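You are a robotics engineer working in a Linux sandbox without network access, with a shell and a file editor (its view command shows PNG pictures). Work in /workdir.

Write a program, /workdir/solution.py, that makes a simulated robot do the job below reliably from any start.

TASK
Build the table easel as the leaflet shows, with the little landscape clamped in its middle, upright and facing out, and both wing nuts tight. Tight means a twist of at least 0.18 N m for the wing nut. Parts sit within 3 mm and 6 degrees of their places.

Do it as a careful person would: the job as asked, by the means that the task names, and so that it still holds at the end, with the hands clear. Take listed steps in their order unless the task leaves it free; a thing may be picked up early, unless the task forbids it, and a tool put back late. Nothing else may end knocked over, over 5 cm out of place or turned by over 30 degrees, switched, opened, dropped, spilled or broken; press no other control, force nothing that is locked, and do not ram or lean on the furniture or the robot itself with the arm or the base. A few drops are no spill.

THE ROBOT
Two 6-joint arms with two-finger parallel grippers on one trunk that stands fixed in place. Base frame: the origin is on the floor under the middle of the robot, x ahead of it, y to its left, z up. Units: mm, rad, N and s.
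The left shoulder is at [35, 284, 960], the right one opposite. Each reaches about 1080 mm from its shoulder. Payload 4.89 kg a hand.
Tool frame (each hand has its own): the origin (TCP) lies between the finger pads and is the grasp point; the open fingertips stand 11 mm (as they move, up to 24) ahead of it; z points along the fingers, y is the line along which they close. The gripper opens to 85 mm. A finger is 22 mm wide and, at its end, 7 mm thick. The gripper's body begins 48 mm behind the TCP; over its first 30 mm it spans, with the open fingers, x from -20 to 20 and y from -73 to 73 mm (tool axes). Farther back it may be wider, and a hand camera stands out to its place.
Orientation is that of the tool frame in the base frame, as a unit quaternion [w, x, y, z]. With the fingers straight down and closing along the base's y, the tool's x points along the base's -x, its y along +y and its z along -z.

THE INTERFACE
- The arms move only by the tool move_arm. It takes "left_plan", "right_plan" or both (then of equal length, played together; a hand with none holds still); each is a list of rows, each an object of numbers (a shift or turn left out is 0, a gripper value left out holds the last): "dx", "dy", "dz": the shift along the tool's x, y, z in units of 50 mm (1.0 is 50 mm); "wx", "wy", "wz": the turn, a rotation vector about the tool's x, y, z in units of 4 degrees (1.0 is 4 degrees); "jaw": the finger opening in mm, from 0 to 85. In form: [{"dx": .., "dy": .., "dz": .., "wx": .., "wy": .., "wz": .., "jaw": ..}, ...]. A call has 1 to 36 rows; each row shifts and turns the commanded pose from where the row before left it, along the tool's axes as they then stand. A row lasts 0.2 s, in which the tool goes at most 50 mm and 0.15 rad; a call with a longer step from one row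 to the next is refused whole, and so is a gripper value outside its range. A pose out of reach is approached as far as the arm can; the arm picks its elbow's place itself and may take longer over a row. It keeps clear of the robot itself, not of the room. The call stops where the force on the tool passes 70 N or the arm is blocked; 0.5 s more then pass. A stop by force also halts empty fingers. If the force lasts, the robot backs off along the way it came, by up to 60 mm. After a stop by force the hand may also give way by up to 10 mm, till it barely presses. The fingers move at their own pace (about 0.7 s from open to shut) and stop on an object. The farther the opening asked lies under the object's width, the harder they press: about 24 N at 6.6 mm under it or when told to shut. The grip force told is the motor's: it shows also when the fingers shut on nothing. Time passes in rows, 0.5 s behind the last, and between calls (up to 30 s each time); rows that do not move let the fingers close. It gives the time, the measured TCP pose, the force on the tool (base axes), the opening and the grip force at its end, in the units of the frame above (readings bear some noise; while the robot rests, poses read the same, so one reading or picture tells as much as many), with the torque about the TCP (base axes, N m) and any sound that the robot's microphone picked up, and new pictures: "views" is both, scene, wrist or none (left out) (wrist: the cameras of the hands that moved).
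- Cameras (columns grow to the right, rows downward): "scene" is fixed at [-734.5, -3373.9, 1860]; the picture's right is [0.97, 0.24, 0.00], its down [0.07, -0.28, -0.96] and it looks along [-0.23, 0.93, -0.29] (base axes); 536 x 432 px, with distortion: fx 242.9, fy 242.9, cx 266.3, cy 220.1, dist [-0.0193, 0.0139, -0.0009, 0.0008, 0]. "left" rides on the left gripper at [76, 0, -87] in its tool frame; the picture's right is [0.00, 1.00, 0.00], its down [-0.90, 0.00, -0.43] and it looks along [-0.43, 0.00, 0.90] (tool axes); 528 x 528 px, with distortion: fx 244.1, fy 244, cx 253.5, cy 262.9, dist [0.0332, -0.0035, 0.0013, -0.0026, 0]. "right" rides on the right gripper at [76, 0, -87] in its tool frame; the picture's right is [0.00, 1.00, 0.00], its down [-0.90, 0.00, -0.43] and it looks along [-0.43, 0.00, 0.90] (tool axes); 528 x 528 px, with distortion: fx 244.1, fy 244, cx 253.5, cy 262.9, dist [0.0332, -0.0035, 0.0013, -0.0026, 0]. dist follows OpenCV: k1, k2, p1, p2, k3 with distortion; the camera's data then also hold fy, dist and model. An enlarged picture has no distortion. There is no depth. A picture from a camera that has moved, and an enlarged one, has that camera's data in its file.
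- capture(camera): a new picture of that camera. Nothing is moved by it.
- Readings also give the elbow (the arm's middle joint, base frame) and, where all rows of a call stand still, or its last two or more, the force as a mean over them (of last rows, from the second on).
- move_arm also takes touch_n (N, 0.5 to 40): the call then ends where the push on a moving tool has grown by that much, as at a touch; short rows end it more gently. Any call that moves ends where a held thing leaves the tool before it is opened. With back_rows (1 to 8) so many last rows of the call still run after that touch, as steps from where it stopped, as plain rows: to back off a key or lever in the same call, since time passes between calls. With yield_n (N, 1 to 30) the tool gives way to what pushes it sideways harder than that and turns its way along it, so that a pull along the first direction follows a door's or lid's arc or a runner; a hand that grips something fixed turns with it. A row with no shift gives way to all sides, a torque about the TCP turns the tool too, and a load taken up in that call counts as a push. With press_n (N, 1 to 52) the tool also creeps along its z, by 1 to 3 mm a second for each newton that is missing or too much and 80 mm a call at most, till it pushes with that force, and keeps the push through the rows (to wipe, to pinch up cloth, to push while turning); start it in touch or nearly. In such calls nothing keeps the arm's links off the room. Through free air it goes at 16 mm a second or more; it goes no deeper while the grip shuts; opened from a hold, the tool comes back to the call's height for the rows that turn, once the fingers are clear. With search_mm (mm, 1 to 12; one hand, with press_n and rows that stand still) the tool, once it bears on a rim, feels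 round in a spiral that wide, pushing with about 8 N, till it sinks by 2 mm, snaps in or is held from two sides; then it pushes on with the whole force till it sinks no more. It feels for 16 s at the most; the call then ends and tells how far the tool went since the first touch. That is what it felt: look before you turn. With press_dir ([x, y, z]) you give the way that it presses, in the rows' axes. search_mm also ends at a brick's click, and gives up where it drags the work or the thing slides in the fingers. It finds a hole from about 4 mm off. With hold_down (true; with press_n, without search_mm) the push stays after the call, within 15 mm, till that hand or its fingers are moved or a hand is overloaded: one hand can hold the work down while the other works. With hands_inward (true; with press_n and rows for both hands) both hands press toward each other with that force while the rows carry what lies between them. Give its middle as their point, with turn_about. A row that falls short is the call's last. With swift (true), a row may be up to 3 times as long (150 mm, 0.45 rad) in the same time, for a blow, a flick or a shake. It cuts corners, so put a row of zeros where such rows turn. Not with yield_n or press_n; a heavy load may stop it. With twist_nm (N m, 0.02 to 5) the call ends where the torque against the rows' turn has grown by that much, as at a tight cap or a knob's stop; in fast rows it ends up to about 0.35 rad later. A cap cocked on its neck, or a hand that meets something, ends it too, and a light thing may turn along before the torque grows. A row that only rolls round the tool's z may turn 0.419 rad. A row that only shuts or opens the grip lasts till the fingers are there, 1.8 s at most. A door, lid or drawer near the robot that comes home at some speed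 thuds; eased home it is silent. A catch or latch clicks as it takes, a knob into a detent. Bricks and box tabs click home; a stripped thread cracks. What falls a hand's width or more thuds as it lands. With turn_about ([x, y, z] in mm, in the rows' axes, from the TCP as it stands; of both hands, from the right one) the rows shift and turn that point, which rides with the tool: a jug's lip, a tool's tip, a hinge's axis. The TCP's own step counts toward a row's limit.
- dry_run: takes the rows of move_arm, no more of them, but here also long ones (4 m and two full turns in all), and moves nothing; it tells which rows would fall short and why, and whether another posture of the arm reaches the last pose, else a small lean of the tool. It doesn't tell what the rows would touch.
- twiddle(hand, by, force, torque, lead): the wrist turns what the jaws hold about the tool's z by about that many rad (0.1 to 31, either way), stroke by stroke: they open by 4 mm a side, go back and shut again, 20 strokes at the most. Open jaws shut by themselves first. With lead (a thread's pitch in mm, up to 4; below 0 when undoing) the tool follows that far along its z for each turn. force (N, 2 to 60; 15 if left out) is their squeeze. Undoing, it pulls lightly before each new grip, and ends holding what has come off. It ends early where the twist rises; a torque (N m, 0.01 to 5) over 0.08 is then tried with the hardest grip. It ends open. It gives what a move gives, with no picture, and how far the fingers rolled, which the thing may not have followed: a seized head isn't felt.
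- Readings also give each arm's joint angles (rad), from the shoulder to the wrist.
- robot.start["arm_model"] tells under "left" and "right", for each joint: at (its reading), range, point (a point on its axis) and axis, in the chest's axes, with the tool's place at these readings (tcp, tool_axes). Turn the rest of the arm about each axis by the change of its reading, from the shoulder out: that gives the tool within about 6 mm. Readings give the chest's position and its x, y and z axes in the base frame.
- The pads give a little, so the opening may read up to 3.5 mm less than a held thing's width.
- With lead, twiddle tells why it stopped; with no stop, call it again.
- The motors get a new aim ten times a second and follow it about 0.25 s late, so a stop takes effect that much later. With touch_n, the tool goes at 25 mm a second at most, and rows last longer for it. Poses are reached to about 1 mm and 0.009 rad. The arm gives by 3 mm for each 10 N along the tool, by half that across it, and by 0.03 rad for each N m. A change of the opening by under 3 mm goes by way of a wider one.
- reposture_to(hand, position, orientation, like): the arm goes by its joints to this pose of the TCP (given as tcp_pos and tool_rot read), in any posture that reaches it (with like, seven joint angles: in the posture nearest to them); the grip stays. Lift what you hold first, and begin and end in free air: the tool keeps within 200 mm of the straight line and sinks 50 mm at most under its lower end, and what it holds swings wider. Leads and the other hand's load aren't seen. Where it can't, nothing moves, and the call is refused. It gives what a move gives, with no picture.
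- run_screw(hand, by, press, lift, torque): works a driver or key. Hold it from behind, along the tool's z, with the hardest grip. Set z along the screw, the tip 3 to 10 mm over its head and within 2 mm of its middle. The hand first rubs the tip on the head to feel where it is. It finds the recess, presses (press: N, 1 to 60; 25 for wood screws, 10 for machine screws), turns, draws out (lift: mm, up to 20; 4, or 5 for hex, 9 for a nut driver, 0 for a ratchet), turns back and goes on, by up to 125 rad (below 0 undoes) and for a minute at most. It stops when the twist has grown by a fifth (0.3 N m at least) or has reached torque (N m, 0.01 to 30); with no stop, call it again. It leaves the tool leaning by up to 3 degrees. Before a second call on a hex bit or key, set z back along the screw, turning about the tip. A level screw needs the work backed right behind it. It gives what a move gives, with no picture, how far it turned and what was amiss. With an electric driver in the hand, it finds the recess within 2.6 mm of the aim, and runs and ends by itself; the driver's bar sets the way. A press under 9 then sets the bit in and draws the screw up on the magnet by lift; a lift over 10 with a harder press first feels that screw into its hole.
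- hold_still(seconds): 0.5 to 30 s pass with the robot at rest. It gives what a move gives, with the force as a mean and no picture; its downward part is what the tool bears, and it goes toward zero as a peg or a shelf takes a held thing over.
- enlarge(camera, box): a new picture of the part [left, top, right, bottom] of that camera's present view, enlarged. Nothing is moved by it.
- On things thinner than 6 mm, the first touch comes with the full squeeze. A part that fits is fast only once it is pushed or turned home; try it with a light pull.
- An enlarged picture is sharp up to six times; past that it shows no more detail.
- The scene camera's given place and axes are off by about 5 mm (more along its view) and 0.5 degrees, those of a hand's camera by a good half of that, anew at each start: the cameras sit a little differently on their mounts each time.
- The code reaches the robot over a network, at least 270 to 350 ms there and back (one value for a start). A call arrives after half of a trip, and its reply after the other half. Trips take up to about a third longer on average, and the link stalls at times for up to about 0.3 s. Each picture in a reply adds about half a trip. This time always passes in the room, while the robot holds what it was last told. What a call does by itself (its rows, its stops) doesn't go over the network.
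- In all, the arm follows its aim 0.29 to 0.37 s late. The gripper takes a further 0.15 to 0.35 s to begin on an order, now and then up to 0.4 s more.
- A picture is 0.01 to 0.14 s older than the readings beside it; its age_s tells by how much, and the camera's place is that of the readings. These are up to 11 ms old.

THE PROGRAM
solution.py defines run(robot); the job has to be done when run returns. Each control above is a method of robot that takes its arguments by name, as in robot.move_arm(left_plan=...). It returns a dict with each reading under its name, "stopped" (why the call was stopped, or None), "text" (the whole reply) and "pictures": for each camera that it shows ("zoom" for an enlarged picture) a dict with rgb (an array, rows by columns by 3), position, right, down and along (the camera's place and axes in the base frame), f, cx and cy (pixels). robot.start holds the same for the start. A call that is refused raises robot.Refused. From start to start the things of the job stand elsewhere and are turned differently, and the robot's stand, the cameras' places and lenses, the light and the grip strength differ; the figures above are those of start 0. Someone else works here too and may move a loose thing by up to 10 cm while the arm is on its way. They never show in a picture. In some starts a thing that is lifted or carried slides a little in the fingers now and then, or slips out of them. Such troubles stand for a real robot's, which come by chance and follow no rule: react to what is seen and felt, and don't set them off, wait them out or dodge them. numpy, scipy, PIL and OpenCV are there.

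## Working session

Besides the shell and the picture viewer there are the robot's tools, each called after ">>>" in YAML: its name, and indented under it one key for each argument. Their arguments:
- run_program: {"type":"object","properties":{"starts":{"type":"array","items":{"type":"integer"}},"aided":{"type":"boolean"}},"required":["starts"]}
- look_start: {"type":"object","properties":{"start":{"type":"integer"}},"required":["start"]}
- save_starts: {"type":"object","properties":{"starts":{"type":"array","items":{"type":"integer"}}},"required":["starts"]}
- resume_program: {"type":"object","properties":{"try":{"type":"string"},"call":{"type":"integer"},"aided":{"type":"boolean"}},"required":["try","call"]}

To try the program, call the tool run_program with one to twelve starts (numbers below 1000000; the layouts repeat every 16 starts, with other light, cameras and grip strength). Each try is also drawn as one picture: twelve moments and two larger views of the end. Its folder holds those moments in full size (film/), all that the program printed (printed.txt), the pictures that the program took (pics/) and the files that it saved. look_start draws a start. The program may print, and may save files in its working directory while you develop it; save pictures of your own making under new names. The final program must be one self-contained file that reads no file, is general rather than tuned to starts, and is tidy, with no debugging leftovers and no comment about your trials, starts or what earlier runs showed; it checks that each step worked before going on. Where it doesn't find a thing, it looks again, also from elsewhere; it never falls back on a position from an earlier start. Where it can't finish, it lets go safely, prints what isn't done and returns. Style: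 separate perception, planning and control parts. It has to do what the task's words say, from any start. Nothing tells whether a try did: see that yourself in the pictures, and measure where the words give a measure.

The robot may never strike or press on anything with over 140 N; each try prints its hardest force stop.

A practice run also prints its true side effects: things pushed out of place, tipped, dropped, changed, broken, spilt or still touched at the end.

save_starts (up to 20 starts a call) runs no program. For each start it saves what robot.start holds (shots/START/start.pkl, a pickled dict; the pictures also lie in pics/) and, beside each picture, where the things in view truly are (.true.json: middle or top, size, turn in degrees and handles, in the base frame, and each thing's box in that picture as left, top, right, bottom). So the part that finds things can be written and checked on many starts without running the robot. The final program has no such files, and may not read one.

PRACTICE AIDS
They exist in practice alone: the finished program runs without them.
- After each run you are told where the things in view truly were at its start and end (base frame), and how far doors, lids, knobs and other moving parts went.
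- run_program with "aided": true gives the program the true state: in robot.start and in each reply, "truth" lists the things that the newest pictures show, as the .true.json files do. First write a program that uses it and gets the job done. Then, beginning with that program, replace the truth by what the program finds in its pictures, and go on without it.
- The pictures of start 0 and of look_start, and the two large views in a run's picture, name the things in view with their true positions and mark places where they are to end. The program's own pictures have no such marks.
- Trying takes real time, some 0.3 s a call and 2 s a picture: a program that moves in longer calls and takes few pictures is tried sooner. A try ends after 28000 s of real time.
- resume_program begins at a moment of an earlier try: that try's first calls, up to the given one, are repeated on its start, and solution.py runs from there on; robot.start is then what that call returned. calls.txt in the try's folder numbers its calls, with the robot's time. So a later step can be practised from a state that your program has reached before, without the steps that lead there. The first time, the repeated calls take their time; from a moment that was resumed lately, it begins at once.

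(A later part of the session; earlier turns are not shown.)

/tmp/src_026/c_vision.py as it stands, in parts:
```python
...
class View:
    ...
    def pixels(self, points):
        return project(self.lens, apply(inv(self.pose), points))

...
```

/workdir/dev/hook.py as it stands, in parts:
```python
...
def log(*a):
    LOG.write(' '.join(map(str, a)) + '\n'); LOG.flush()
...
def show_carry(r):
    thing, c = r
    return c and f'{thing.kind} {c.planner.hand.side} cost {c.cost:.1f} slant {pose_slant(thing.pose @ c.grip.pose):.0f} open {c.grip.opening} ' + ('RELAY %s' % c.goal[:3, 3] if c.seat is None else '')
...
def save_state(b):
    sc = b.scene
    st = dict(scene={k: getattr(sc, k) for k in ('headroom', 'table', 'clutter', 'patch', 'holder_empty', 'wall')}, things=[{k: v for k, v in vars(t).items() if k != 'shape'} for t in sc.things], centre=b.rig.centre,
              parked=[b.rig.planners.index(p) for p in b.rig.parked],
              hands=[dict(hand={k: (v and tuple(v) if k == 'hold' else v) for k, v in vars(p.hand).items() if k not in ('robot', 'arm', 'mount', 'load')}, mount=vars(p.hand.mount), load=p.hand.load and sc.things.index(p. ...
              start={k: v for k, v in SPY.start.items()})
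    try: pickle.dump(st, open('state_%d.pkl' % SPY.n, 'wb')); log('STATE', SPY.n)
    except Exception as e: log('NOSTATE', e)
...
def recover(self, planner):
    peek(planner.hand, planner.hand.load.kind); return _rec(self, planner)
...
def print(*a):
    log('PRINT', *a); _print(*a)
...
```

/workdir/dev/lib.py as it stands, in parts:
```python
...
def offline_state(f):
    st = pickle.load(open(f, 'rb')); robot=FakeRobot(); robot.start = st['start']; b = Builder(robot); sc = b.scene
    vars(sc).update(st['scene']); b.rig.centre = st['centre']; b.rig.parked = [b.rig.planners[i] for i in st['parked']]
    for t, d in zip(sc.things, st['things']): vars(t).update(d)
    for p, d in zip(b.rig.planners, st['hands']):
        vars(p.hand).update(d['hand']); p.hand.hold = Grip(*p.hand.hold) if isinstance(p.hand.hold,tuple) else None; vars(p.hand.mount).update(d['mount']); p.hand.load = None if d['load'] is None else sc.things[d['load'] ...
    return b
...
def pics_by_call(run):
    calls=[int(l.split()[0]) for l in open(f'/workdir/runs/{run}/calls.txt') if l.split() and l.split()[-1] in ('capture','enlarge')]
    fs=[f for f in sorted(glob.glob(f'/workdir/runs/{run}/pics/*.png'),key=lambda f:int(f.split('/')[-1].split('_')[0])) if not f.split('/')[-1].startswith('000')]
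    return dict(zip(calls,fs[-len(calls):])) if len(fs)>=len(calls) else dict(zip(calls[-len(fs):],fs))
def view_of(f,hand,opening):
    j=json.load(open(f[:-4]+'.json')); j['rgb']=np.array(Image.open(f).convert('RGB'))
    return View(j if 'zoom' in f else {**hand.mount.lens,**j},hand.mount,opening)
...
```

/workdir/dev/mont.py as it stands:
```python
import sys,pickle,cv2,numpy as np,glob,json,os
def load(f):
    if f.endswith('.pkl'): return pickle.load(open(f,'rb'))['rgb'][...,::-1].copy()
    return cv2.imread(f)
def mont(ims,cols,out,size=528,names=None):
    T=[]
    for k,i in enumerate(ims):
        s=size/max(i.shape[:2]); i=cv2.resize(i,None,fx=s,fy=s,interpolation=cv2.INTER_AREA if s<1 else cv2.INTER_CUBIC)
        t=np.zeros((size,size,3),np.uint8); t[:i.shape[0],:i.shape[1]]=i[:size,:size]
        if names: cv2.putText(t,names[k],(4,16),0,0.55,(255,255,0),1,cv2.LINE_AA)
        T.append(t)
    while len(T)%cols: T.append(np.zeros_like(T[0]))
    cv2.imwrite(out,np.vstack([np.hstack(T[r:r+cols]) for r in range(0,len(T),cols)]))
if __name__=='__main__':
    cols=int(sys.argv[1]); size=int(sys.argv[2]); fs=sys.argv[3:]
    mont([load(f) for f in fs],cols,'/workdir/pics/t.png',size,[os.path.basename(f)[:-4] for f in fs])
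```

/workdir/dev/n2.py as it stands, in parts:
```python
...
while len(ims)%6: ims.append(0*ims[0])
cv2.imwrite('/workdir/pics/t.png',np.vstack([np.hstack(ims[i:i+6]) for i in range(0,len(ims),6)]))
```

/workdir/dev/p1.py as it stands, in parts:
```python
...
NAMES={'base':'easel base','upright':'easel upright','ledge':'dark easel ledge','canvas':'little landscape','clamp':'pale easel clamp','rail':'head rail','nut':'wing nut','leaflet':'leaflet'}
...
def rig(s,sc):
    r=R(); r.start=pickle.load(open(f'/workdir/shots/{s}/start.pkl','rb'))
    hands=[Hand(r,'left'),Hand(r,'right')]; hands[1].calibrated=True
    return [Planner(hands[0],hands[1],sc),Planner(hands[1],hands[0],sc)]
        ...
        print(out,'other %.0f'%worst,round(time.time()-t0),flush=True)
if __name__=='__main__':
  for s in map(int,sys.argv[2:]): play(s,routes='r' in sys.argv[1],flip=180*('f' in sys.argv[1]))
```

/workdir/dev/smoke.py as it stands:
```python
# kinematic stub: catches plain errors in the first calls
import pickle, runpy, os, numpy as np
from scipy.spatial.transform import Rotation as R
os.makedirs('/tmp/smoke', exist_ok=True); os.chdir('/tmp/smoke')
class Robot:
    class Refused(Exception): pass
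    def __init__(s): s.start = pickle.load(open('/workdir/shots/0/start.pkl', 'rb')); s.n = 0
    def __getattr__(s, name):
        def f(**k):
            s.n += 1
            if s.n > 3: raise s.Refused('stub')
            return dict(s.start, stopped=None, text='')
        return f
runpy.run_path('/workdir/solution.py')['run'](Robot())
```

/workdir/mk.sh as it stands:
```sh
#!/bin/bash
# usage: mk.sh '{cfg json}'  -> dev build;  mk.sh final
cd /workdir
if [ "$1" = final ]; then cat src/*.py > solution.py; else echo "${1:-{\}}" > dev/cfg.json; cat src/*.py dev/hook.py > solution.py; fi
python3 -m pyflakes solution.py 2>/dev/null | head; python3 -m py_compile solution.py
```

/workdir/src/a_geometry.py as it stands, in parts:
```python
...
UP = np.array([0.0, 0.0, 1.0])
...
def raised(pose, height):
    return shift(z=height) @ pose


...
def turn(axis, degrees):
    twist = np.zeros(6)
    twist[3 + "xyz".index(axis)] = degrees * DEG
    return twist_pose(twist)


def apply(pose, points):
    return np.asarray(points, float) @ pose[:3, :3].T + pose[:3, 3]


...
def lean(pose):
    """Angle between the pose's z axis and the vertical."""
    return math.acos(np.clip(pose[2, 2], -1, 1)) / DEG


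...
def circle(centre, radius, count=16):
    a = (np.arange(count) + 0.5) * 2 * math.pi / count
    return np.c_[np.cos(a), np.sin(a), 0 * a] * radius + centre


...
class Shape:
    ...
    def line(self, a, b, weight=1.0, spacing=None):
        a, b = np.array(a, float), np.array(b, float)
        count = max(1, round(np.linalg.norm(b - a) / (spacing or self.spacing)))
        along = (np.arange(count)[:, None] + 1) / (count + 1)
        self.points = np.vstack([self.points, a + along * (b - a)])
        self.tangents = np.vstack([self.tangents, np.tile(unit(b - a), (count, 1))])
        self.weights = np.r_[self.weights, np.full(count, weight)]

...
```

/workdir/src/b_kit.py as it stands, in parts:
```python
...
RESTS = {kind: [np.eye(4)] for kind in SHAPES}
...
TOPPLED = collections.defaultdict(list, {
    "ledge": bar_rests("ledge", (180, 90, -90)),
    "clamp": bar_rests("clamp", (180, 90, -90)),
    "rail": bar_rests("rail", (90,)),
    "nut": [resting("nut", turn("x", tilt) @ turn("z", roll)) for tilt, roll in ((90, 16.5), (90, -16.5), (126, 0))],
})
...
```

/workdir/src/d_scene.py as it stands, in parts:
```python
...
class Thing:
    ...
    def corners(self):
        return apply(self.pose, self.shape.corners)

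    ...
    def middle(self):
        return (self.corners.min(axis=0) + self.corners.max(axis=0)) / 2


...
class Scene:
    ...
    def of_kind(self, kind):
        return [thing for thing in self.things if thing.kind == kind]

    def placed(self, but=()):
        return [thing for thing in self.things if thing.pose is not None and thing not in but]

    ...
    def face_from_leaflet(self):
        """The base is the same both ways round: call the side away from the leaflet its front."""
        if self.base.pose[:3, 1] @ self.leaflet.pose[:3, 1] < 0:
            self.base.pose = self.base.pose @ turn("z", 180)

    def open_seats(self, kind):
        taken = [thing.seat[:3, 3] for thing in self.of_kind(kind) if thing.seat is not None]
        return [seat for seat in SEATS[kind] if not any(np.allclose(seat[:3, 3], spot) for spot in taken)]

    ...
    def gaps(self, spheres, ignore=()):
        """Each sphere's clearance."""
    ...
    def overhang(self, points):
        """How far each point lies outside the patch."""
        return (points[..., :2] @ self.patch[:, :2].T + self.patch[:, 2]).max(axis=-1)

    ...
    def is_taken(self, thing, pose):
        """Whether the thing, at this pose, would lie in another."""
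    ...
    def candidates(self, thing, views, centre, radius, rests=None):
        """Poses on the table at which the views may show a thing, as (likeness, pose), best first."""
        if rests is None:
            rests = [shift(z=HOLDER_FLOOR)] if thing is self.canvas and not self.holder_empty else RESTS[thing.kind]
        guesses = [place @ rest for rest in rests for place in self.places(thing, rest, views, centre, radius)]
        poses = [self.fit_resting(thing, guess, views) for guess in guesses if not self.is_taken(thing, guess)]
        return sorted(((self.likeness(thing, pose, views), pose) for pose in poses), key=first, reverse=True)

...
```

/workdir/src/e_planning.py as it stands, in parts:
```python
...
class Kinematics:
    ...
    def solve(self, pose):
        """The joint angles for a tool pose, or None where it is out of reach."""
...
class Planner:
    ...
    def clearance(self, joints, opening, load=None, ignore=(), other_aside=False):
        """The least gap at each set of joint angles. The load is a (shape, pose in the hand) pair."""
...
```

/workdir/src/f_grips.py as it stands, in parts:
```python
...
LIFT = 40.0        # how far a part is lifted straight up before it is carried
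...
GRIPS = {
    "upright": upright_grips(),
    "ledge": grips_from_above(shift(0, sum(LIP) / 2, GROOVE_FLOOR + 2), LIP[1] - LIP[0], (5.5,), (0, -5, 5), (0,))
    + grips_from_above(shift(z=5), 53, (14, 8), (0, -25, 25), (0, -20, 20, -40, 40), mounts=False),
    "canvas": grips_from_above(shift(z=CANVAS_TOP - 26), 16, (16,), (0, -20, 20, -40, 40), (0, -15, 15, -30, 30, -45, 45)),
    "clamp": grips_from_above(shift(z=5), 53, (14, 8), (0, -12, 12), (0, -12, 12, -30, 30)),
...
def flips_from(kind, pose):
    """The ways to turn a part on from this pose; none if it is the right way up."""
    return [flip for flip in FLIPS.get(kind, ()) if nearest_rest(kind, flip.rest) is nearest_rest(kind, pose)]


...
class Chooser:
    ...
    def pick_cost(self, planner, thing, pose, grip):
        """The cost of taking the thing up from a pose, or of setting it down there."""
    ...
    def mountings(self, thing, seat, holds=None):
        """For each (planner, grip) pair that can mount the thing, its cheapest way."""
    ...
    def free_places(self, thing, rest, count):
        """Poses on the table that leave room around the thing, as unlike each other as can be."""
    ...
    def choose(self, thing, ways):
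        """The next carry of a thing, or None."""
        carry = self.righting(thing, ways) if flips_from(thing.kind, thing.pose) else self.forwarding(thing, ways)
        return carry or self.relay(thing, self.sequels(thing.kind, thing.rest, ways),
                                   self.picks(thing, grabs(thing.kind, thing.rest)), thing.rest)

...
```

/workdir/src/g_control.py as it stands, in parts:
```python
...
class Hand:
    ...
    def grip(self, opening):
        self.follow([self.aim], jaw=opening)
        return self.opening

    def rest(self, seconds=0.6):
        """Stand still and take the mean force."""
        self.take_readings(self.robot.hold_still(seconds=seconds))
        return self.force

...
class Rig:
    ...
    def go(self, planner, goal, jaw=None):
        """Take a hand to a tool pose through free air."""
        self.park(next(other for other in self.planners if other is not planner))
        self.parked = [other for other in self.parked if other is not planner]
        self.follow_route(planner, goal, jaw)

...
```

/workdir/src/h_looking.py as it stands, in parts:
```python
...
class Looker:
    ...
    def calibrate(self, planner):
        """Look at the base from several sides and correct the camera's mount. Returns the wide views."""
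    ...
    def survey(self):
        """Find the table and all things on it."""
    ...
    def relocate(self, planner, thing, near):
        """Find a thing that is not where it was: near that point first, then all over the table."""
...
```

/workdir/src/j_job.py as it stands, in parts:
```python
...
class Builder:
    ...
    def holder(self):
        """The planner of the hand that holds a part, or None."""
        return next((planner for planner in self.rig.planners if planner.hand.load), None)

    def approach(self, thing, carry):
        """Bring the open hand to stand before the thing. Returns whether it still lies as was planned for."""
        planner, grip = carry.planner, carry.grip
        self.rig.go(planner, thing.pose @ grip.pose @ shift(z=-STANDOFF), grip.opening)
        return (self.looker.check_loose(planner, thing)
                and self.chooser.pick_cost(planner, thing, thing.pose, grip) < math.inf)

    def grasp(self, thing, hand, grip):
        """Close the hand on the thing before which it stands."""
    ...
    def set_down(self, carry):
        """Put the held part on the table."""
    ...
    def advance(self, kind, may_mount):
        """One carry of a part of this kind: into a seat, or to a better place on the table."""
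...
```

```bash
cd /workdir && export OMP_NUM_THREADS=1 && cat > dev/e8.py <<'E'
b.looker.survey(); b.scene.face_from_leaflet(); sc = b.scene
rng = np.random.default_rng(int(abs(b.rig.centre[0] * 10)))
def truth(th, at):
    ts = sorted([t for t in robot.truth if t['name'] == NAMES[th.kind]], key=lambda t: np.linalg.norm(np.array(t['centre'][:2]) - at[:2]))
    return ts and {k: ts[0][k] for k in ('centre', 'yaw', 'tilt')}
def believed(th):
    return th.pose is not None and ('mid', th.middle, 'lean %.0f' % lean(th.pose))
def drop(th, h, tilt):
    picks = [p for p in b.chooser.picks(th, GRIPS[th.kind]) if p.planner.hand.calibrated] or b.chooser.picks(th, GRIPS[th.kind])
    if not picks: log('RESULT no pick', th.kind); return None
    c = picks[0]; pl, hand = c.planner, c.planner.hand
    if not hand.calibrated: b.looker.calibrate(pl)
    for _ in range(3):
        if b.approach(th, c): break
    b.grasp(th, hand, c.grip); at = hand.tool @ hand.held
    try:
        hand.line(raised(hand.aim, 40), 8.0)
        places = [p for p in b.chooser.free_places(th, th.rest, 60) if b.chooser.pick_cost(pl, th, p, hand.hold) < 1e9]
        places.sort(key=lambda p: sc.overhang(p[:3, 3]) - sc.gaps(np.r_[p[:3, 3] + 10 * UP, 0][None], [th, 'table'])[0])
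        goals = [raised(p, h) @ turn('x', s * tilt) @ hand.hold.pose for p in places for s in rng.permutation([-1, 1])]
        goal = next(g for g in goals if pl.arm.solve(g) is not None and pl.clearance(pl.arm.solve(g), 60.0, other_aside=True)[0] > 8)
        b.rig.go(pl, goal)
        at = hand.tool @ hand.held; hand.load = None
        hand.grip(c.grip.width + 5)
    except Slipped:
        hand.load = None; log('RESULT real slip')
    hand.grip(c.grip.opening); hand.rest(1.0)
    try: b.looker.relocate(pl, th, at[:3, 3])
    finally: log('RESULT dropped', th.kind, h, tilt, 'call', robot.n, 'truth', truth(th, at[:3, 3]), 'believed', believed(th)); save_state(b)
    return pl
def right(th):
    for _ in range(6):
        if not flips_from(th.kind, th.pose): return True
        ways = [w for seat in sc.open_seats(th.kind) for w in b.chooser.mountings(th, seat)]
        carry = b.chooser.choose(th, ways)
        log('RESULT plan', show_carry((th, carry)), carry and 'goal lean %.0f' % lean(carry.goal))
        if carry is None: return False
        hand = carry.planner.hand
        if not hand.calibrated: b.looker.calibrate(carry.planner)
        try:
            if b.approach(th, carry):
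                b.grasp(th, hand, carry.grip); hand.line(raised(hand.aim, LIFT), 8.0); b.set_down(carry)
        except Slipped:
            log('RESULT slipped'); b.recover(carry.planner)
        except Trouble as e:
            log('RESULT trouble', e)
            if b.holder(): b.advance(th.kind, False)
        log('RESULT after', th.kind, 'call', robot.n, 'truth', truth(th, th.middle), 'believed', believed(th)); save_state(b)
for th, hs in ((sc.of_kind('nut')[0], ((45, 55), (200, 0), (100, 45))), (sc.of_kind('ledge')[0], ((90, 55), (150, 50))), (sc.of_kind('nut')[1], ((160, 30),)), (sc.of_kind('clamp')[0], ((100, 55),))):
    for h, tilt in hs:
        try:
            if not drop(th, h, tilt) or not right(th): break
        except (Trouble, StopIteration) as e:
            log('RESULT trouble', th.kind, e); break
    if any(p.hand.load for p in b.rig.planners): break
E
./mk.sh '{"script":"/workdir/dev/e8.py"}' && python3 dev/smoke.py; (python3 dev/p1.py r 0 1 2 3 4 5 6 7 8 9 10 11 12 13 > /tmp/p1.out 2>&1 &)
```

```text
<run_path>.NoWay: the left arm was short of its aim
calls 2 cpu 1 real 0
```

>>> run_program:
  starts: [0,2,7,14]
  aided: true

```text
start 0: the program ran to its end; ended at 577 s after 160 calls; force stops 0; side effects: none; picture: runs/032_start0/film.png
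truly, at the start (base frame, mm): easel base middle [694.0, 40.0, 741.0], turned -40.0 degrees; easel upright middle [537.0, 112.0, 727.0], turned -49.0 degrees; easel upright middle [448.0, 138.0, 727.0], turned -44.0 degrees; dark easel ledge middle [562.0, -71.0, 735.0], turned -30.0 degrees; little landscape middle [897.0, -72.0, 791.0], turned -56.0 degrees; pale easel clamp middle [802.0, -156.0, 732.0], turned -43.0 degrees; head rail middle [703.0, -225.0, 727.0], turned -51.0 degrees; wing nut middle [898.0, -264.0, 729.0], turned 57.0 degrees; wing nut middle [902.0, -197.0, 729.0], turned 46.0 degrees; brass thumb nut middle [829.0, -349.0, 735.0], turned -45.0 degrees; brass thumb nut middle [866.0, -387.0, 735.0], turned -45.0 degrees; leaflet middle [886.0, 231.0, 853.0], turned -47.0 degrees; fittings board middle [885.0, -406.0, 728.0], turned -45.0 degrees; fibre washer middle [903.0, -424.0, 739.0], turned -45.0 degrees; orange oil study middle [965.0, -348.0, 776.0], turned -45.0 degrees; fibre washer middle [938.0, -459.0, 739.0], turned -45.0 degrees
truly, at the end (base frame, mm): easel base middle [695.0, 42.0, 741.0], turned -41.0 degrees; easel upright middle [537.0, 112.0, 727.0], turned -49.0 degrees; easel upright middle [448.0, 138.0, 727.0], turned -44.0 degrees; dark easel ledge middle [546.0, -86.0, 735.0], turned 140.0 degrees; little landscape middle [897.0, -71.0, 791.0], turned -56.0 degrees; pale easel clamp middle [788.0, -91.0, 732.0], turned 26.0 degrees; head rail middle [703.0, -225.0, 727.0], turned -51.0 degrees; wing nut middle [560.0, 19.0, 727.0], turned -167.0 degrees; wing nut middle [902.0, -197.0, 729.0], turned 46.0 degrees; canvas holder middle [897.0, -71.0, 730.0], turned -56.0 degrees; leaflet middle [886.0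, 231.0, 853.0], turned -47.0 degrees; brass thumb nut middle [829.0, -349.0, 735.0], turned -45.0 degrees; red oil study middle [1041.0, -272.0, 776.0], turned -45.0 degrees; purple oil study middle [1015.0, -297.0, 776.0], turned -45.0 degrees; blue oil study middle [1066.0, -246.0, 776.0], turned -45.0 degrees; green oil study middle [990.0, -322.0, 776.0], turned -45.0 degrees
calls 160 cpu 219 real 820

start 2: the program ran to its end; ended at 737 s after 203 calls; force stops 0; side effects: none; picture: runs/032_start2/film.png
truly, at the start (base frame, mm): easel base middle [497.0, -467.0, 741.0], turned -89.0 degrees; easel upright middle [374.0, -327.0, 727.0], turned -89.0 degrees; easel upright middle [409.0, -229.0, 727.0], turned -85.0 degrees; dark easel ledge middle [338.0, -489.0, 735.0], turned -96.0 degrees; little landscape middle [541.0, -680.0, 791.0], turned -86.0 degrees; pale easel clamp middle [424.0, -675.0, 732.0], turned -90.0 degrees; head rail middle [304.0, -670.0, 727.0], turned 158.0 degrees; wing nut middle [294.0, -754.0, 729.0], turned 170.0 degrees; wing nut middle [471.0, -790.0, 729.0], turned -48.0 degrees; fibre washer middle [289.0, -938.0, 739.0], turned -90.0 degrees; orange oil study middle [386.0, -928.0, 776.0], turned -90.0 degrees; brass thumb nut middle [289.0, -886.0, 735.0], turned -90.0 degrees; fibre washer middle [289.0, -988.0, 739.0], turned -90.0 degrees; brass thumb nut middle [289.0, -833.0, 735.0], turned -90.0 degrees; fittings board middle [289.0, -913.0, 728.0], turned -90.0 degrees; green oil study middle [422.0, -928.0, 776.0], turned -90.0 degrees
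truly, at the end (base frame, mm): easel base middle [497.0, -467.0, 741.0], turned -89.0 degrees; easel upright middle [374.0, -327.0, 727.0], turned -89.0 degrees; easel upright middle [409.0, -229.0, 727.0], turned -85.0 degrees; dark easel ledge middle [321.0, -470.0, 735.0], turned -2.0 degrees; little landscape middle [541.0, -680.0, 791.0], turned -86.0 degrees; pale easel clamp middle [415.0, -629.0, 732.0], turned 8.0 degrees; head rail middle [304.0, -670.0, 727.0], turned 158.0 degrees; wing nut middle [323.0, -750.0, 729.0], turned 149.0 degrees; wing nut middle [348.0, -517.0, 729.0], turned 148.0 degrees; brass thumb nut middle [289.0, -833.0, 735.0], turned -90.0 degrees; canvas holder middle [541.0, -680.0, 730.0], turned -86.0 degrees; brass thumb nut middle [289.0, -886.0, 735.0], turned -90.0 degrees; orange oil study middle [386.0, -928.0, 776.0], turned -90.0 degrees; green oil study middle [422.0, -928.0, 776.0], turned -90.0 degrees; purple oil study middle [458.0, -928.0, 776.0], turned -90.0 degrees; fittings board middle [289.0, -913.0, 728.0], turned -90.0 degrees
calls 203 cpu 297 real 971

start 7: the program ran to its end; ended at 723 s after 184 calls; force stops 0; side effects: none; picture: runs/032_start7/film.png
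truly, at the start (base frame, mm): easel base middle [684.0, 38.0, 741.0], turned -51.0 degrees; easel upright middle [552.0, 127.0, 727.0], turned -45.0 degrees; easel upright middle [523.0, 215.0, 727.0], turned -51.0 degrees; dark easel ledge middle [469.0, -66.0, 735.0], turned -45.0 degrees; little landscape middle [910.0, -63.0, 791.0], turned -44.0 degrees; pale easel clamp middle [857.0, -172.0, 732.0], turned -61.0 degrees; head rail middle [695.0, -171.0, 727.0], turned -141.0 degrees; wing nut middle [555.0, -13.0, 729.0], turned -41.0 degrees; wing nut middle [775.0, -228.0, 729.0], turned -28.0 degrees; brass thumb nut middle [829.0, -349.0, 735.0], turned -45.0 degrees; brass thumb nut middle [866.0, -386.0, 735.0], turned -45.0 degrees; fittings board middle [885.0, -406.0, 728.0], turned -45.0 degrees; fibre washer middle [903.0, -423.0, 739.0], turned -45.0 degrees; orange oil study middle [965.0, -348.0, 776.0], turned -45.0 degrees; green oil study middle [990.0, -322.0, 776.0], turned -45.0 degrees; purple oil study middle [1016.0, -297.0, 776.0], turned -45.0 degrees
truly, at the end (base frame, mm): easel base middle [684.0, 38.0, 741.0], turned -50.0 degrees; easel upright middle [552.0, 127.0, 727.0], turned -45.0 degrees; easel upright middle [523.0, 215.0, 727.0], turned -51.0 degrees; dark easel ledge middle [621.0, -182.0, 735.0], turned 41.0 degrees; little landscape middle [910.0, -63.0, 791.0], turned -44.0 degrees; pale easel clamp middle [475.0, -111.0, 732.0], turned 69.0 degrees; head rail middle [695.0, -171.0, 727.0], turned -140.0 degrees; wing nut middle [667.0, 8.0, 727.0], turned -71.0 degrees; wing nut middle [737.0, -223.0, 729.0], turned 58.0 degrees; canvas holder middle [910.0, -63.0, 730.0], turned -44.0 degrees; leaflet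 middle [908.0, 180.0, 853.0], turned -37.0 degrees; brass thumb nut middle [829.0, -349.0, 735.0], turned -45.0 degrees
calls 184 cpu 369 real 1082

start 14: the program ran to its end; ended at 770 s after 172 calls; force stops 0; side effects: te nut0 on the floor; picture: runs/032_start14/film.png
truly, at the start (base frame, mm): easel base middle [425.0, -508.0, 741.0], turned 104.0 degrees; easel upright middle [370.0, -347.0, 727.0], turned -90.0 degrees; easel upright middle [315.0, -295.0, 727.0], turned -91.0 degrees; dark easel ledge middle [262.0, -606.0, 735.0], turned -90.0 degrees; little landscape middle [484.0, -735.0, 791.0], turned -90.0 degrees; pale easel clamp middle [365.0, -787.0, 732.0], turned -116.0 degrees; head rail middle [548.0, -734.0, 727.0], turned 98.0 degrees; wing nut middle [188.0, -663.0, 729.0], turned 102.0 degrees; wing nut middle [183.0, -767.0, 729.0], turned -65.0 degrees; brass thumb nut middle [239.0, -936.0, 735.0], turned -90.0 degrees; orange oil study middle [336.0, -978.0, 776.0], turned -90.0 degrees; brass thumb nut middle [239.0, -883.0, 735.0], turned -90.0 degrees; fibre washer middle [239.0, -988.0, 739.0], turned -90.0 degrees; fittings board middle [239.0, -963.0, 728.0], turned -90.0 degrees; green oil study middle [372.0, -978.0, 776.0], turned -90.0 degrees; fibre washer middle [239.0, -1038.0, 739.0], turned -90.0 degrees
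truly, at the end (base frame, mm): easel base middle [425.0, -508.0, 741.0], turned 104.0 degrees; easel upright middle [370.0, -347.0, 727.0], turned -90.0 degrees; easel upright middle [315.0, -295.0, 727.0], turned -91.0 degrees; dark easel ledge middle [264.0, -517.0, 735.0], turned -10.0 degrees; little landscape middle [484.0, -735.0, 791.0], turned -90.0 degrees; pale easel clamp middle [367.0, -788.0, 732.0], turned -118.0 degrees; head rail middle [548.0, -734.0, 727.0], turned 98.0 degrees; canvas holder middle [484.0, -735.0, 730.0], turned -90.0 degrees; brass thumb nut middle [239.0, -883.0, 735.0], turned -90.0 degrees; green oil study middle [372.0, -978.0, 776.0], turned -90.0 degrees; orange oil study middle [336.0, -978.0, 776.0], turned -90.0 degrees; purple oil study middle [408.0, -978.0, 776.0], turned -90.0 degrees; red oil study middle [444.0, -978.0, 776.0], turned -90.0 degrees; blue oil study middle [480.0, -978.0, 776.0], turned -90.0 degrees; drying holder middle [424.0, -978.0, 731.0], turned -90.0 degrees; yellow oil study middle [516.0, -978.0, 776.0], turned -90.0 degrees
calls 172 cpu 444 real 1189
```

```bash
cd /workdir; cat /tmp/p1.out | cut -c1-260; for s in 0 2 7 14; do echo == $s; grep -E "RESULT|Traceback|Error" runs/032_start$s/log.txt | cut -c8-220 | sed "s/'//g; s/array//g; s/  */ /g"; done
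```

```text
0 0: upr r 0.0 t45| upr r 1.0 t35| led r 5.4 t0| can r 5.1 t15| cla r 0.6 t0| rai r 0.0 t0| nut r 3.2 t12 RELAY| nut r 0.2 t0| nut r 4.1 t25 RELAY| nut r 0.0 t0|  other 245 37
1 0: upr r 0.8 t35| upr r 2.0 t35| led r 5.4 t0| can r 0.4 t0| cla r 0.6 t0| rai r 0.0 t0| nut r 0.3 t0| nut l 3.0 t0|  other 245 25
2 0: upr l 4.6 t52| upr l 5.1 t45 RELAY| upr r 4.7 t58| led l 7.1 t20 RELAY| led r 5.4 t0| can r 0.4 t0| cla r 1.4 t0| rai r 1.2 t15| nut r 0.7 t0| nut r 2.9 t0|  other 48 30
3 0: upr r 1.6 t52| upr r 4.9 t52| led r 9.9 t20 RELAY| led r 5.4 t0| can r 0.4 t0| cla r 0.6 t0| rai r 0.5 t0| nut r 0.0 t0| nut r 0.0 t0|  other 413 31
4 0: upr r 1.3 t52| upr l 3.0 t45| led l 6.7 t0| can r 3.3 t15| cla r 1.8 t12| rai r 1.2 t15| nut r 0.6 t0| nut r 3.2 t12 RELAY| nut l 0.2 t0|  other 279 40
5 0: upr r 0.0 t45| upr l 3.2 t45| led r 5.4 t0| can r 3.6 t30 RELAY| can r 0.4 t0| cla r 0.6 t0| rai r 0.0 t0| nut r 0.0 t0| nut r 2.1 t25 RELAY| nut l 0.0 t0|  other 243 39
6 0: upr r 1.4 t45| upr r 1.7 t25| led r 5.4 t0| can r 3.3 t15| cla r 0.6 t0| rai r 0.0 t0| nut r 0.6 t0| nut r 1.5 t12 RELAY| nut r 0.5 t0|  other 253 76
7 0: upr r 1.7 t25| upr r 3.3 t25| led r 5.4 t0| can r 6.0 t15| cla r 0.6 t0| rai r 0.0 t0| nut r 0.1 t0| nut r 1.0 t0|  other 247 42
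8 0: upr r 5.2 t45| upr r 6.3 t25 RELAY| upr r 3.5 t45| led r 8.9 t0| can r 0.4 t0| cla r 0.6 t0| rai r 0.0 t0| nut r 0.0 t0| nut r 0.5 t0|  other 407 27
9 0: upr r 0.4 t45| upr r 0.8 t35| led r 5.4 t0| can r 2.9 t30 RELAY| can r 0.4 t0| cla r 1.4 t0| rai r 0.0 t0| nut r 0.0 t0| nut r 0.0 t0|  other 258 24
10 0: upr r 1.3 t35| upr l 5.9 t52| (8s) led r 5.4 t0| can l 4.3 t15 RELAY| can r 0.4 t0| cla r 0.6 t0| rai r 0.0 t0| nut r 0.0 t0| nut r 1.5 t12 RELAY| nut r 0.0 t0|  other 279 60
11 0: upr r 2.7 t52| upr r 13.6 t25 RELAY| upr r 9.6 t58| led r 25.1 t40 RELAY| (9s) led r 8.5 t0| can r 0.4 t0| cla r 0.6 t0| rai r 0.0 t0| nut r 1.0 t0| nut r 3.8 t0|  other 340 69
12 0: upr r 1.7 t25| upr r 2.5 t25| led r 5.4 t0| can l 5.9 t30 RELAY| can r 0.4 t0| cla r 0.6 t0| rai r 0.0 t0| nut r 0.0 t0| nut r 1.4 t12 RELAY| nut l 0.0 t0|  other 250 59
13 0: upr r 1.0 t35| upr r 1.1 t45| led r 5.4 t0| can r 2.9 t30 RELAY| can r 0.4 t0| cla r 0.6 t0| rai r 1.0 t0| nut r 0.0 t0| nut r 3.7 t0 RELAY| nut l 3.7 t0|  other 216 30
== 0
no pick nut
dropped ledge 90 55 call 53 truth {centre: [575.0, -31.0, 735.0], yaw: 132.0, tilt: 180} believed (mid, ([573.4, -31.3, 733.9]), lean 180)
plan ledge right cost 15.7 slant 30 open 61.8 RELAY [620.5 -54.4 819. ] goal lean 90
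after ledge call 67 truth {centre: [612.0, -43.0, 820.0], yaw: 60.0, tilt: 90} believed (mid, ([611.6, -43.3, 819.2]), lean 90)
plan ledge right cost 6.1 slant 40 open 61.8 RELAY [544.7 -86.7 719.1] goal lean 0
after ledge call 81 truth {centre: [545.0, -87.0, 735.0], yaw: 140.0, tilt: 0} believed (mid, ([543.8, -86.6, 734.7]), lean 0)
dropped ledge 150 50 call 99 truth {centre: [594.0, -20.0, 735.0], yaw: 153.0, tilt: 180} believed (mid, ([593.4, -19.7, 733.9]), lean 180)
plan ledge right cost 15.7 slant 30 open 61.8 RELAY [620.5 -54.4 819. ] goal lean 90
after ledge call 113 truth {centre: [611.0, -42.0, 820.0], yaw: 62.0, tilt: 90} believed (mid, ([609.9, -41.8, 819.8]), lean 90)
plan ledge right cost 6.1 slant 40 open 61.8 RELAY [544.7 -86.7 719.1] goal lean 0
after ledge call 126 truth {centre: [546.0, -86.0, 735.0], yaw: 140.0, tilt: 0} believed (mid, ([544.4, -85.8, 734.7]), lean 0)
dropped nut 160 30 call 145 truth {centre: [560.0, 19.0, 727.0], yaw: -167.0, tilt: 90} believed (mid, ([560. , 18. , 726.6]), lean 90)
plan None None
dropped clamp 100 55 call 160 truth {centre: [788.0, -91.0, 732.0], yaw: 26.0, tilt: 180} believed (mid, ([786.8, -91.6, 731.4]), lean 0)
== 2
dropped nut 45 55 call 44 truth {centre: [307.0, -766.0, 727.0], yaw: -163.0, tilt: 125} believed (mid, ([ 307.1, -766.6, 728.9]), lean 126)
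plan nut right cost 8.4 slant 0 open 47.0 RELAY [ 275.7 -731. 729.2] goal lean 90
after nut call 57 truth {centre: [285.0, -726.0, 727.0], yaw: -48.0, tilt: 90} believed (mid, ([ 287.9, -722.8, 727.5]), lean 90)
plan nut right cost 0.2 slant 0 open 47.0 RELAY [ 324. -749.5 725. ] goal lean 28
after nut call 74 truth {centre: [316.0, -756.0, 729.0], yaw: 22.0, tilt: 0} believed (mid, ([ 315.4, -756. , 729.6]), lean 0)
dropped nut 200 0 call 92 truth {centre: [424.0, -494.0, 727.0], yaw: 45.0, tilt: 90} believed (mid, ([ 427.7, -497.5, 727.4]), lean 90)
plan nut right cost 5.6 slant 0 open 47.0 RELAY [ 324. -749.5 725. ] goal lean 28
after nut call 107 truth {centre: [324.0, -750.0, 729.0], yaw: 148.0, tilt: 0} believed (mid, ([ 323.8, -749.4, 729.7]), lean 0)
dropped nut 100 45 call 125 truth {centre: [415.0, -495.0, 727.0], yaw: 38.0, tilt: 90} believed (mid, ([ 417.8, -497.6, 727.4]), lean 90)
plan nut right cost 2.4 slant 0 open 47.0 RELAY [ 324. -749.5 725. ] goal lean 28
after nut call 140 truth {centre: [323.0, -750.0, 729.0], yaw: 149.0, tilt: 0} believed (mid, ([ 322.7, -750. , 729.6]), lean 0)
dropped ledge 90 55 call 157 truth {centre: [308.0, -477.0, 735.0], yaw: -26.0, tilt: 0} believed (mid, ([ 308.6, -477. , 735.2]), lean 0)
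dropped ledge 150 50 call 171 truth {centre: [321.0, -470.0, 735.0], yaw: -2.0, tilt: 0} believed (mid, ([ 321.4, -468.9, 735.2]), lean 0)
dropped nut 160 30 call 189 truth {centre: [348.0, -517.0, 729.0], yaw: 148.0, tilt: 0} believed (mid, ([ 347.9, -516.9, 729.6]), lean 0)
dropped clamp 100 55 call 203 truth {centre: [415.0, -629.0, 732.0], yaw: 8.0, tilt: 0} believed (mid, ([ 415.3, -629.4, 732.2]), lean 0)
== 7
dropped nut 45 55 call 67 truth {centre: [667.0, 8.0, 727.0], yaw: -71.0, tilt: 90} believed (mid, ([665.6, 6.5, 726.7]), lean 90)
plan None None
dropped ledge 90 55 call 120 truth {centre: [587.0, -139.0, 743.0], yaw: 45.0, tilt: 174} believed False
trouble ledge the ledge is lost
dropped nut 160 30 call 138 truth {centre: [522.0, -131.0, 727.0], yaw: 11.0, tilt: 90} believed (mid, ([ 521.6, -130.2, 726.7]), lean 90)
plan nut right cost 0.3 slant 0 open 47.0 RELAY [494.9 -91.3 724.3] goal lean 28
trouble something lies where the nut was to be put
after nut call 156 truth {centre: [713.0, -220.0, 727.0], yaw: 31.0, tilt: 90} believed (mid, ([ 710.5, -217.7, 726.7]), lean 90)
plan nut right cost 0.3 slant 0 open 47.0 RELAY [ 736.4 -223.8 724.3] goal lean 28
after nut call 169 truth {centre: [737.0, -223.0, 729.0], yaw: 58.0, tilt: 0} believed (mid, ([ 736.7, -223.4, 729. ]), lean 0)
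dropped clamp 100 55 call 184 truth {centre: [475.0, -111.0, 732.0], yaw: 69.0, tilt: 180} believed (mid, ([ 474.5, -111.9, 731.5]), lean 0)
== 14
dropped nut 45 55 call 45 truth {centre: [343.0, -494.0, 729.0], yaw: -179.0, tilt: 0} believed (mid, ([ 342.7, -493.8, 728.9]), lean 0)
dropped nut 200 0 call 63 truth {centre: [357.0, -464.0, 727.0], yaw: 115.0, tilt: 90} believed (mid, ([ 354.5, -466.2, 726.6]), lean 90)
plan None None
dropped ledge 90 55 call 117 truth {centre: [264.0, -517.0, 735.0], yaw: -10.0, tilt: 0} believed False
trouble ledge the ledge is lost
dropped nut 160 30 call 159 truth {centre: [357.0, -464.0, 727.0], yaw: 115.0, tilt: 90} believed False
trouble nut the nut is lost
real slip
dropped clamp 100 55 call 172 truth {centre: [367.0, -788.0, 732.0], yaw: -118.0, tilt: 0} believed (mid, ([ 366.8, -787.9, 731.4]), lean 0)
```

```bash
cd /workdir && export OMP_NUM_THREADS=1 && ls runs/032_start*/state_* | sed 's/runs.032_//' | tr '\n' ' '; cat > dev/m1.py <<'E'
from lib import *
def plot(b,title,cell=1.25,R=330):
    sc=b.scene; c=sc.base.middle[:2]+ (0,0); n=int(2*R/cell); im=np.full((n,n,3),255,np.uint8)
    c=np.mean([t.middle[:2] for t in sc.placed([sc.leaflet])],axis=0)
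    P=lambda xy:np.rint(np.c_[-(xy[:,1]-c[1])+R,-(xy[:,0]-c[0])+R]/cell).astype(np.int32)
    for p in P(sc.clutter.data): cv2.circle(im,tuple(map(int,p)),2,(200,150,255),-1)
    for t in sc.placed():
        for s in t.shape.solids: cv2.polylines(im,[cv2.convexHull(P(apply(t.pose,s.corners)))],True,(0,0,200) if t.kind=='nut' else (60,60,60),1)
    cv2.putText(im,title,(5,15),0,.5,(0,0,0)); return im
if __name__=='__main__':
    ims=[plot(offline_state('/workdir/runs/%s_start%s/state_%s.pkl'%tuple(a.split(':'))),a) for a in sys.argv[1:]]
    while len(ims)%2: ims.append(255+0*ims[0])
    cv2.imwrite('/workdir/pics/t.png',np.vstack([np.hstack(ims[i:i+2]) for i in range(0,len(ims),2)]))
E
python3 dev/m1.py 032:0:145 032:7:67 032:14:63 032:7:156
```

```text
start0/state_113.pkl start0/state_126.pkl start0/state_145.pkl start0/state_160.pkl start0/state_53.pkl start0/state_67.pkl start0/state_81.pkl start0/state_99.pkl start14/state_117.pkl start14/state_159.pkl start14/state_172.pkl start14/state_45.pkl start14/state_63.pkl start2/state_107.pkl start2/state_125.pkl start2/state_140.pkl start2/state_157.pkl start2/state_171.pkl start2/state_189.pkl start2/state_203.pkl start2/state_44.pkl start2/state_57.pkl start2/state_74.pkl start2/state_92.pkl start7/state_120.pkl start7/state_138.pkl start7/state_156.pkl start7/state_169.pkl start7/state_184.pkl start7/state_67.pkl 
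```

View /workdir/pics/t.png

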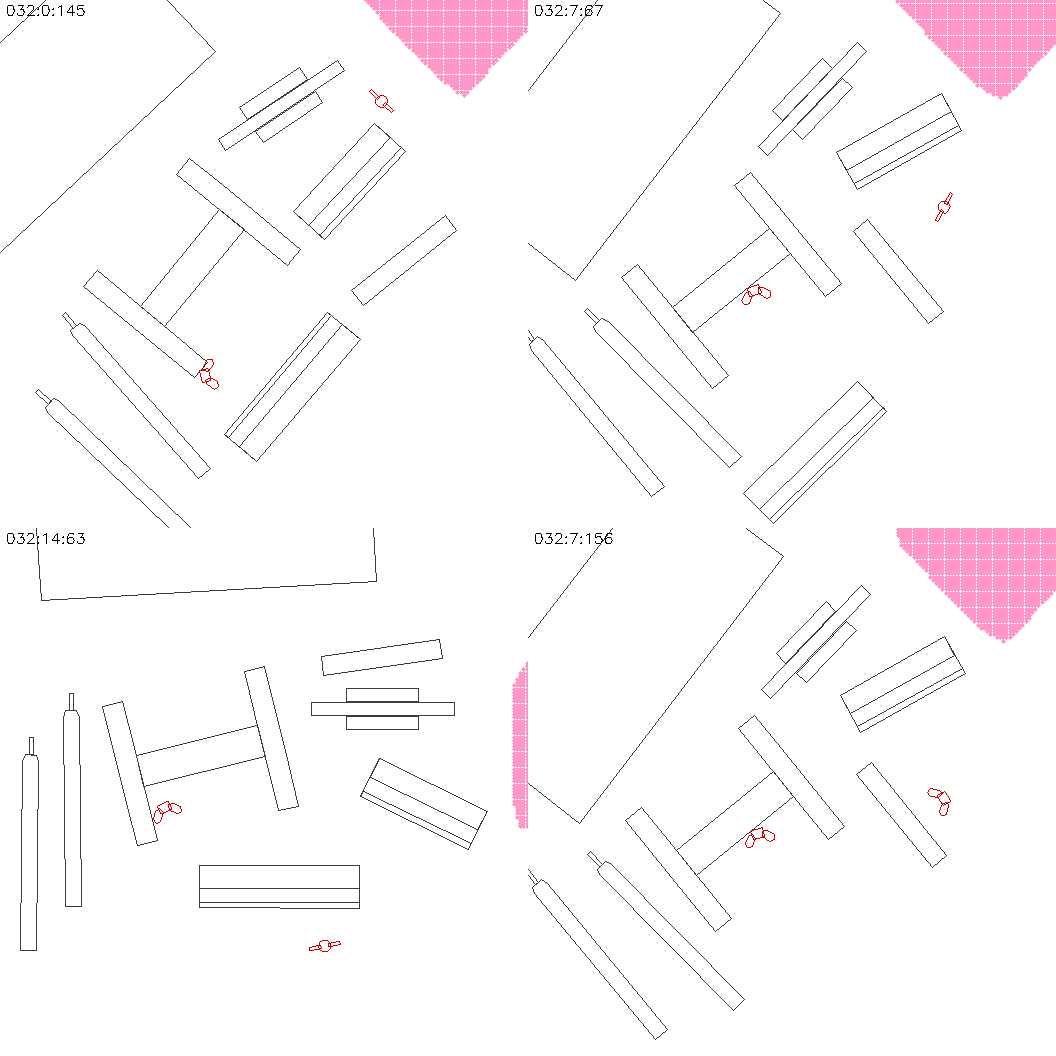

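```bash
cd /workdir && python3 - <<'E'
import glob,re,collections
G=collections.Counter()
for f in sorted(glob.glob('runs/0[123]*_start*/log.txt')):
    L=open(f).read().split('\n'); run=f.split('/')[1]
    g=[l.split()[-1] for l in L if l.startswith('> grasp')]
    if not g: continue
    G.update(g); ev=[]
    for i,l in enumerate(L):
        if 'slipped out' in l or 'real slip' in l or 'turned in the f' in l:
            p=next(x for x in L[i::-1] if x.startswith('  #')); z=re.search(r'tcp \[(.*?)\]',p).group(1).split()
            st=next(x for x in L[i::-1] if x.startswith('> ') and 'sight' not in x)
            gi=next(j for j in range(i,0,-1) if L[j].startswith('> grasp')); 
            ev.append('%s z%.0f %s'%(L[gi].split()[-1],float(z[2])-720,st.split()[1]))
    print(run,len(g),ev)
print(G)
E
```

```text
020_start0 1 []
020_start11 11 []
020_start5 5 []
020_start8 9 []
021_start1 1 []
021_start5 1 []
021_start8 1 []
023_start12 1 []
023_start15 1 []
023_start2 1 []
024_start12 10 []
024_start14 11 ['upright z65 grasp']
024_start15 13 ['ledge z212 insert', 'nut z294 insert']
024_start2 12 ['clamp z66 grasp']
025_start0 13 ['clamp z219 grasp']
025_start15 15 []
025_start4 14 []
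025_start8 15 []
026_start0 13 ['rail z259 insert', 'rail z64 grasp', 'rail z65 grasp']
026_start1 1 []
026_start10 8 []
026_start11 8 ['upright z68 grasp']
026_start13 9 []
026_start3 12 ['ledge z337 insert']
026_start4 10 []
026_start5 12 ['nut z200 insert', 'nut z127 insert']
026_start6 9 []
026_start7 8 []
026_start8 9 []
026_start9 9 []
031_start1 8 []
031_start10 10 []
031_start11 11 ['upright z102 insert', 'upright z70 set_down']
031_start3 3 []
032_start0 8 []
032_start14 5 ['clamp z65 grasp']
032_start2 11 []
032_start7 6 []
Counter({'nut': 78, 'upright': 63, 'ledge': 50, 'canvas': 43, 'clamp': 40, 'rail': 31})
```

```bash
cd /workdir && export OMP_NUM_THREADS=1 && cat > dev/r2.py <<'E'
from lib import *
def calls_views(run,b,lo,hi):
    out=[]; P=pics_by_call(run); L={int(l.split()[0][1:]):l for l in open(f'/workdir/runs/{run}/log.txt') if l.startswith('  #')}
    for n,f in P.items():
        if lo<=n<=hi:
            prev=L[max(k for k in L if k<n)]; side='left_plan' not in prev; gap=float(prev.split('gap ')[1].split()[0])
            v=view_of(f,b.rig.planners[side].hand,gap); v.n=n; v.zoom='zoom' in f; v.f=f; out.append(v)
    return out
def relocs(run):
    "(kind, first call, last call, truth) of each drop"
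    L=open(f'/workdir/runs/{run}/log.txt').read().split('\n'); out=[]; n=0; start=0
    for l in L:
        if l.startswith('  #'): n=int(l.split()[0][1:])
        if l.startswith('> relocate'): start=n
        if l.startswith('RESULT dropped'):
            w=l.split(); t=eval(l.split('truth ')[1].split(' believed')[0]); out.append((w[2],start,int(w[6]),t))
    return out
if __name__=='__main__':
  ims=[]
  for run,end in (('032_start14',117),('032_start7',120),('032_start0',160),('032_start7',184)):
    kind,lo,hi,t=next(r for r in relocs(run) if r[2]==end)
    b=offline_state(f'/workdir/runs/{run}/state_{end}.pkl'); sc=b.scene; th=sc.of_kind(kind)[0]; th.pose=None
    V=calls_views(run,b,lo,hi); print(run,kind,t,[(v.n,v.zoom) for v in V][:8])
    c=np.r_[t['centre'][:2],sc.table]
    for rests in (RESTS[kind],TOPPLED[kind][:1],TOPPLED[kind][1:]):
        print('  ',[('%.2f'%l,round(np.linalg.norm(apply(p,th.shape.corners.mean(0))[:2]-c[:2])),round(lean(p)),sc.is_taken(th,p)) for l,p in sc.candidates(th,V[:2],c+(20,20,0),240,rests)[:4]])
    for v in V[:2]:
        px=v.pixels(np.array([t['centre']]))[0]; im=np.pad(np.asarray(v.lens['rgb'])[...,::-1],((100,100),(100,100),(0,0))); x,y=map(int,px+100)
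        ims.append(cv2.resize(im[y-100:y+100,x-100:x+100],(330,330),interpolation=cv2.INTER_CUBIC))
  cv2.imwrite('/workdir/pics/t.png',np.vstack([np.hstack(ims[:4]),np.hstack(ims[4:])]))
E
python3 dev/r2.py
```

```text
032_start14 ledge {'centre': [264.0, -517.0, 735.0], 'yaw': -10.0, 'tilt': 0} [(75, False), (78, False), (80, True), (82, True), (84, True), (86, True), (88, True), (90, True)]
   [('0.35', 139, 0, np.False_), ('0.34', 29, 0, np.False_), ('0.33', 22, 0, np.False_), ('0.32', 141, 0, np.False_)]
   [('0.34', 159, 180, np.False_), ('0.32', 34, 180, np.False_), ('0.30', 156, 180, np.False_), ('0.28', 27, 180, np.False_)]
   [('0.33', 142, 90, np.False_), ('0.32', 135, 90, np.False_), ('0.32', 32, 90, np.False_), ('0.31', 80, 90, np.False_)]
032_start7 ledge {'centre': [587.0, -139.0, 743.0], 'yaw': 45.0, 'tilt': 174} [(81, False), (84, False), (86, True), (88, True), (90, True), (92, True), (94, False), (96, False)]
   [('0.48', 8, 0, np.False_), ('0.35', 54, 0, np.False_), ('0.32', 2, 0, np.False_), ('0.31', 55, 0, np.False_)]
   [('0.43', 9, 180, np.False_), ('0.38', 1, 180, np.False_), ('0.34', 54, 180, np.False_), ('0.31', 54, 180, np.False_)]
   [('0.38', 74, 90, np.False_), ('0.36', 75, 90, np.False_), ('0.34', 18, 90, np.False_), ('0.34', 19, 90, np.False_)]
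032_start0 clamp {'centre': [788.0, -91.0, 732.0], 'yaw': 26.0, 'tilt': 180} [(157, False), (160, False)]
   [('0.92', 3, 0, np.False_), ('0.60', 3, 0, np.False_), ('0.49', 222, 0, np.False_), ('0.43', 229, 0, np.False_)]
   [('0.94', 3, 180, np.False_), ('0.57', 3, 180, np.False_), ('0.36', 116, 180, np.False_), ('0.36', 218, 180, np.False_)]
   [('0.42', 213, 90, np.False_), ('0.42', 143, 90, np.False_), ('0.40', 143, 90, np.False_), ('0.40', 144, 90, np.False_)]
032_start7 clamp {'centre': [475.0, -111.0, 732.0], 'yaw': 69.0, 'tilt': 180} [(182, False), (184, False)]
   [('0.91', 3, 0, np.False_), ('0.66', 3, 0, np.False_), ('0.44', 163, 0, np.False_), ('0.35', 210, 0, np.False_)]
   [('0.96', 3, 180, np.False_), ('0.60', 3, 180, np.False_), ('0.46', 163, 180, np.False_), ('0.34', 90, 180, np.False_)]
   [('0.47', 14, 90, np.False_), ('0.47', 16, 90, np.False_), ('0.46', 13, 90, np.False_), ('0.45', 14, 90, np.False_)]
```

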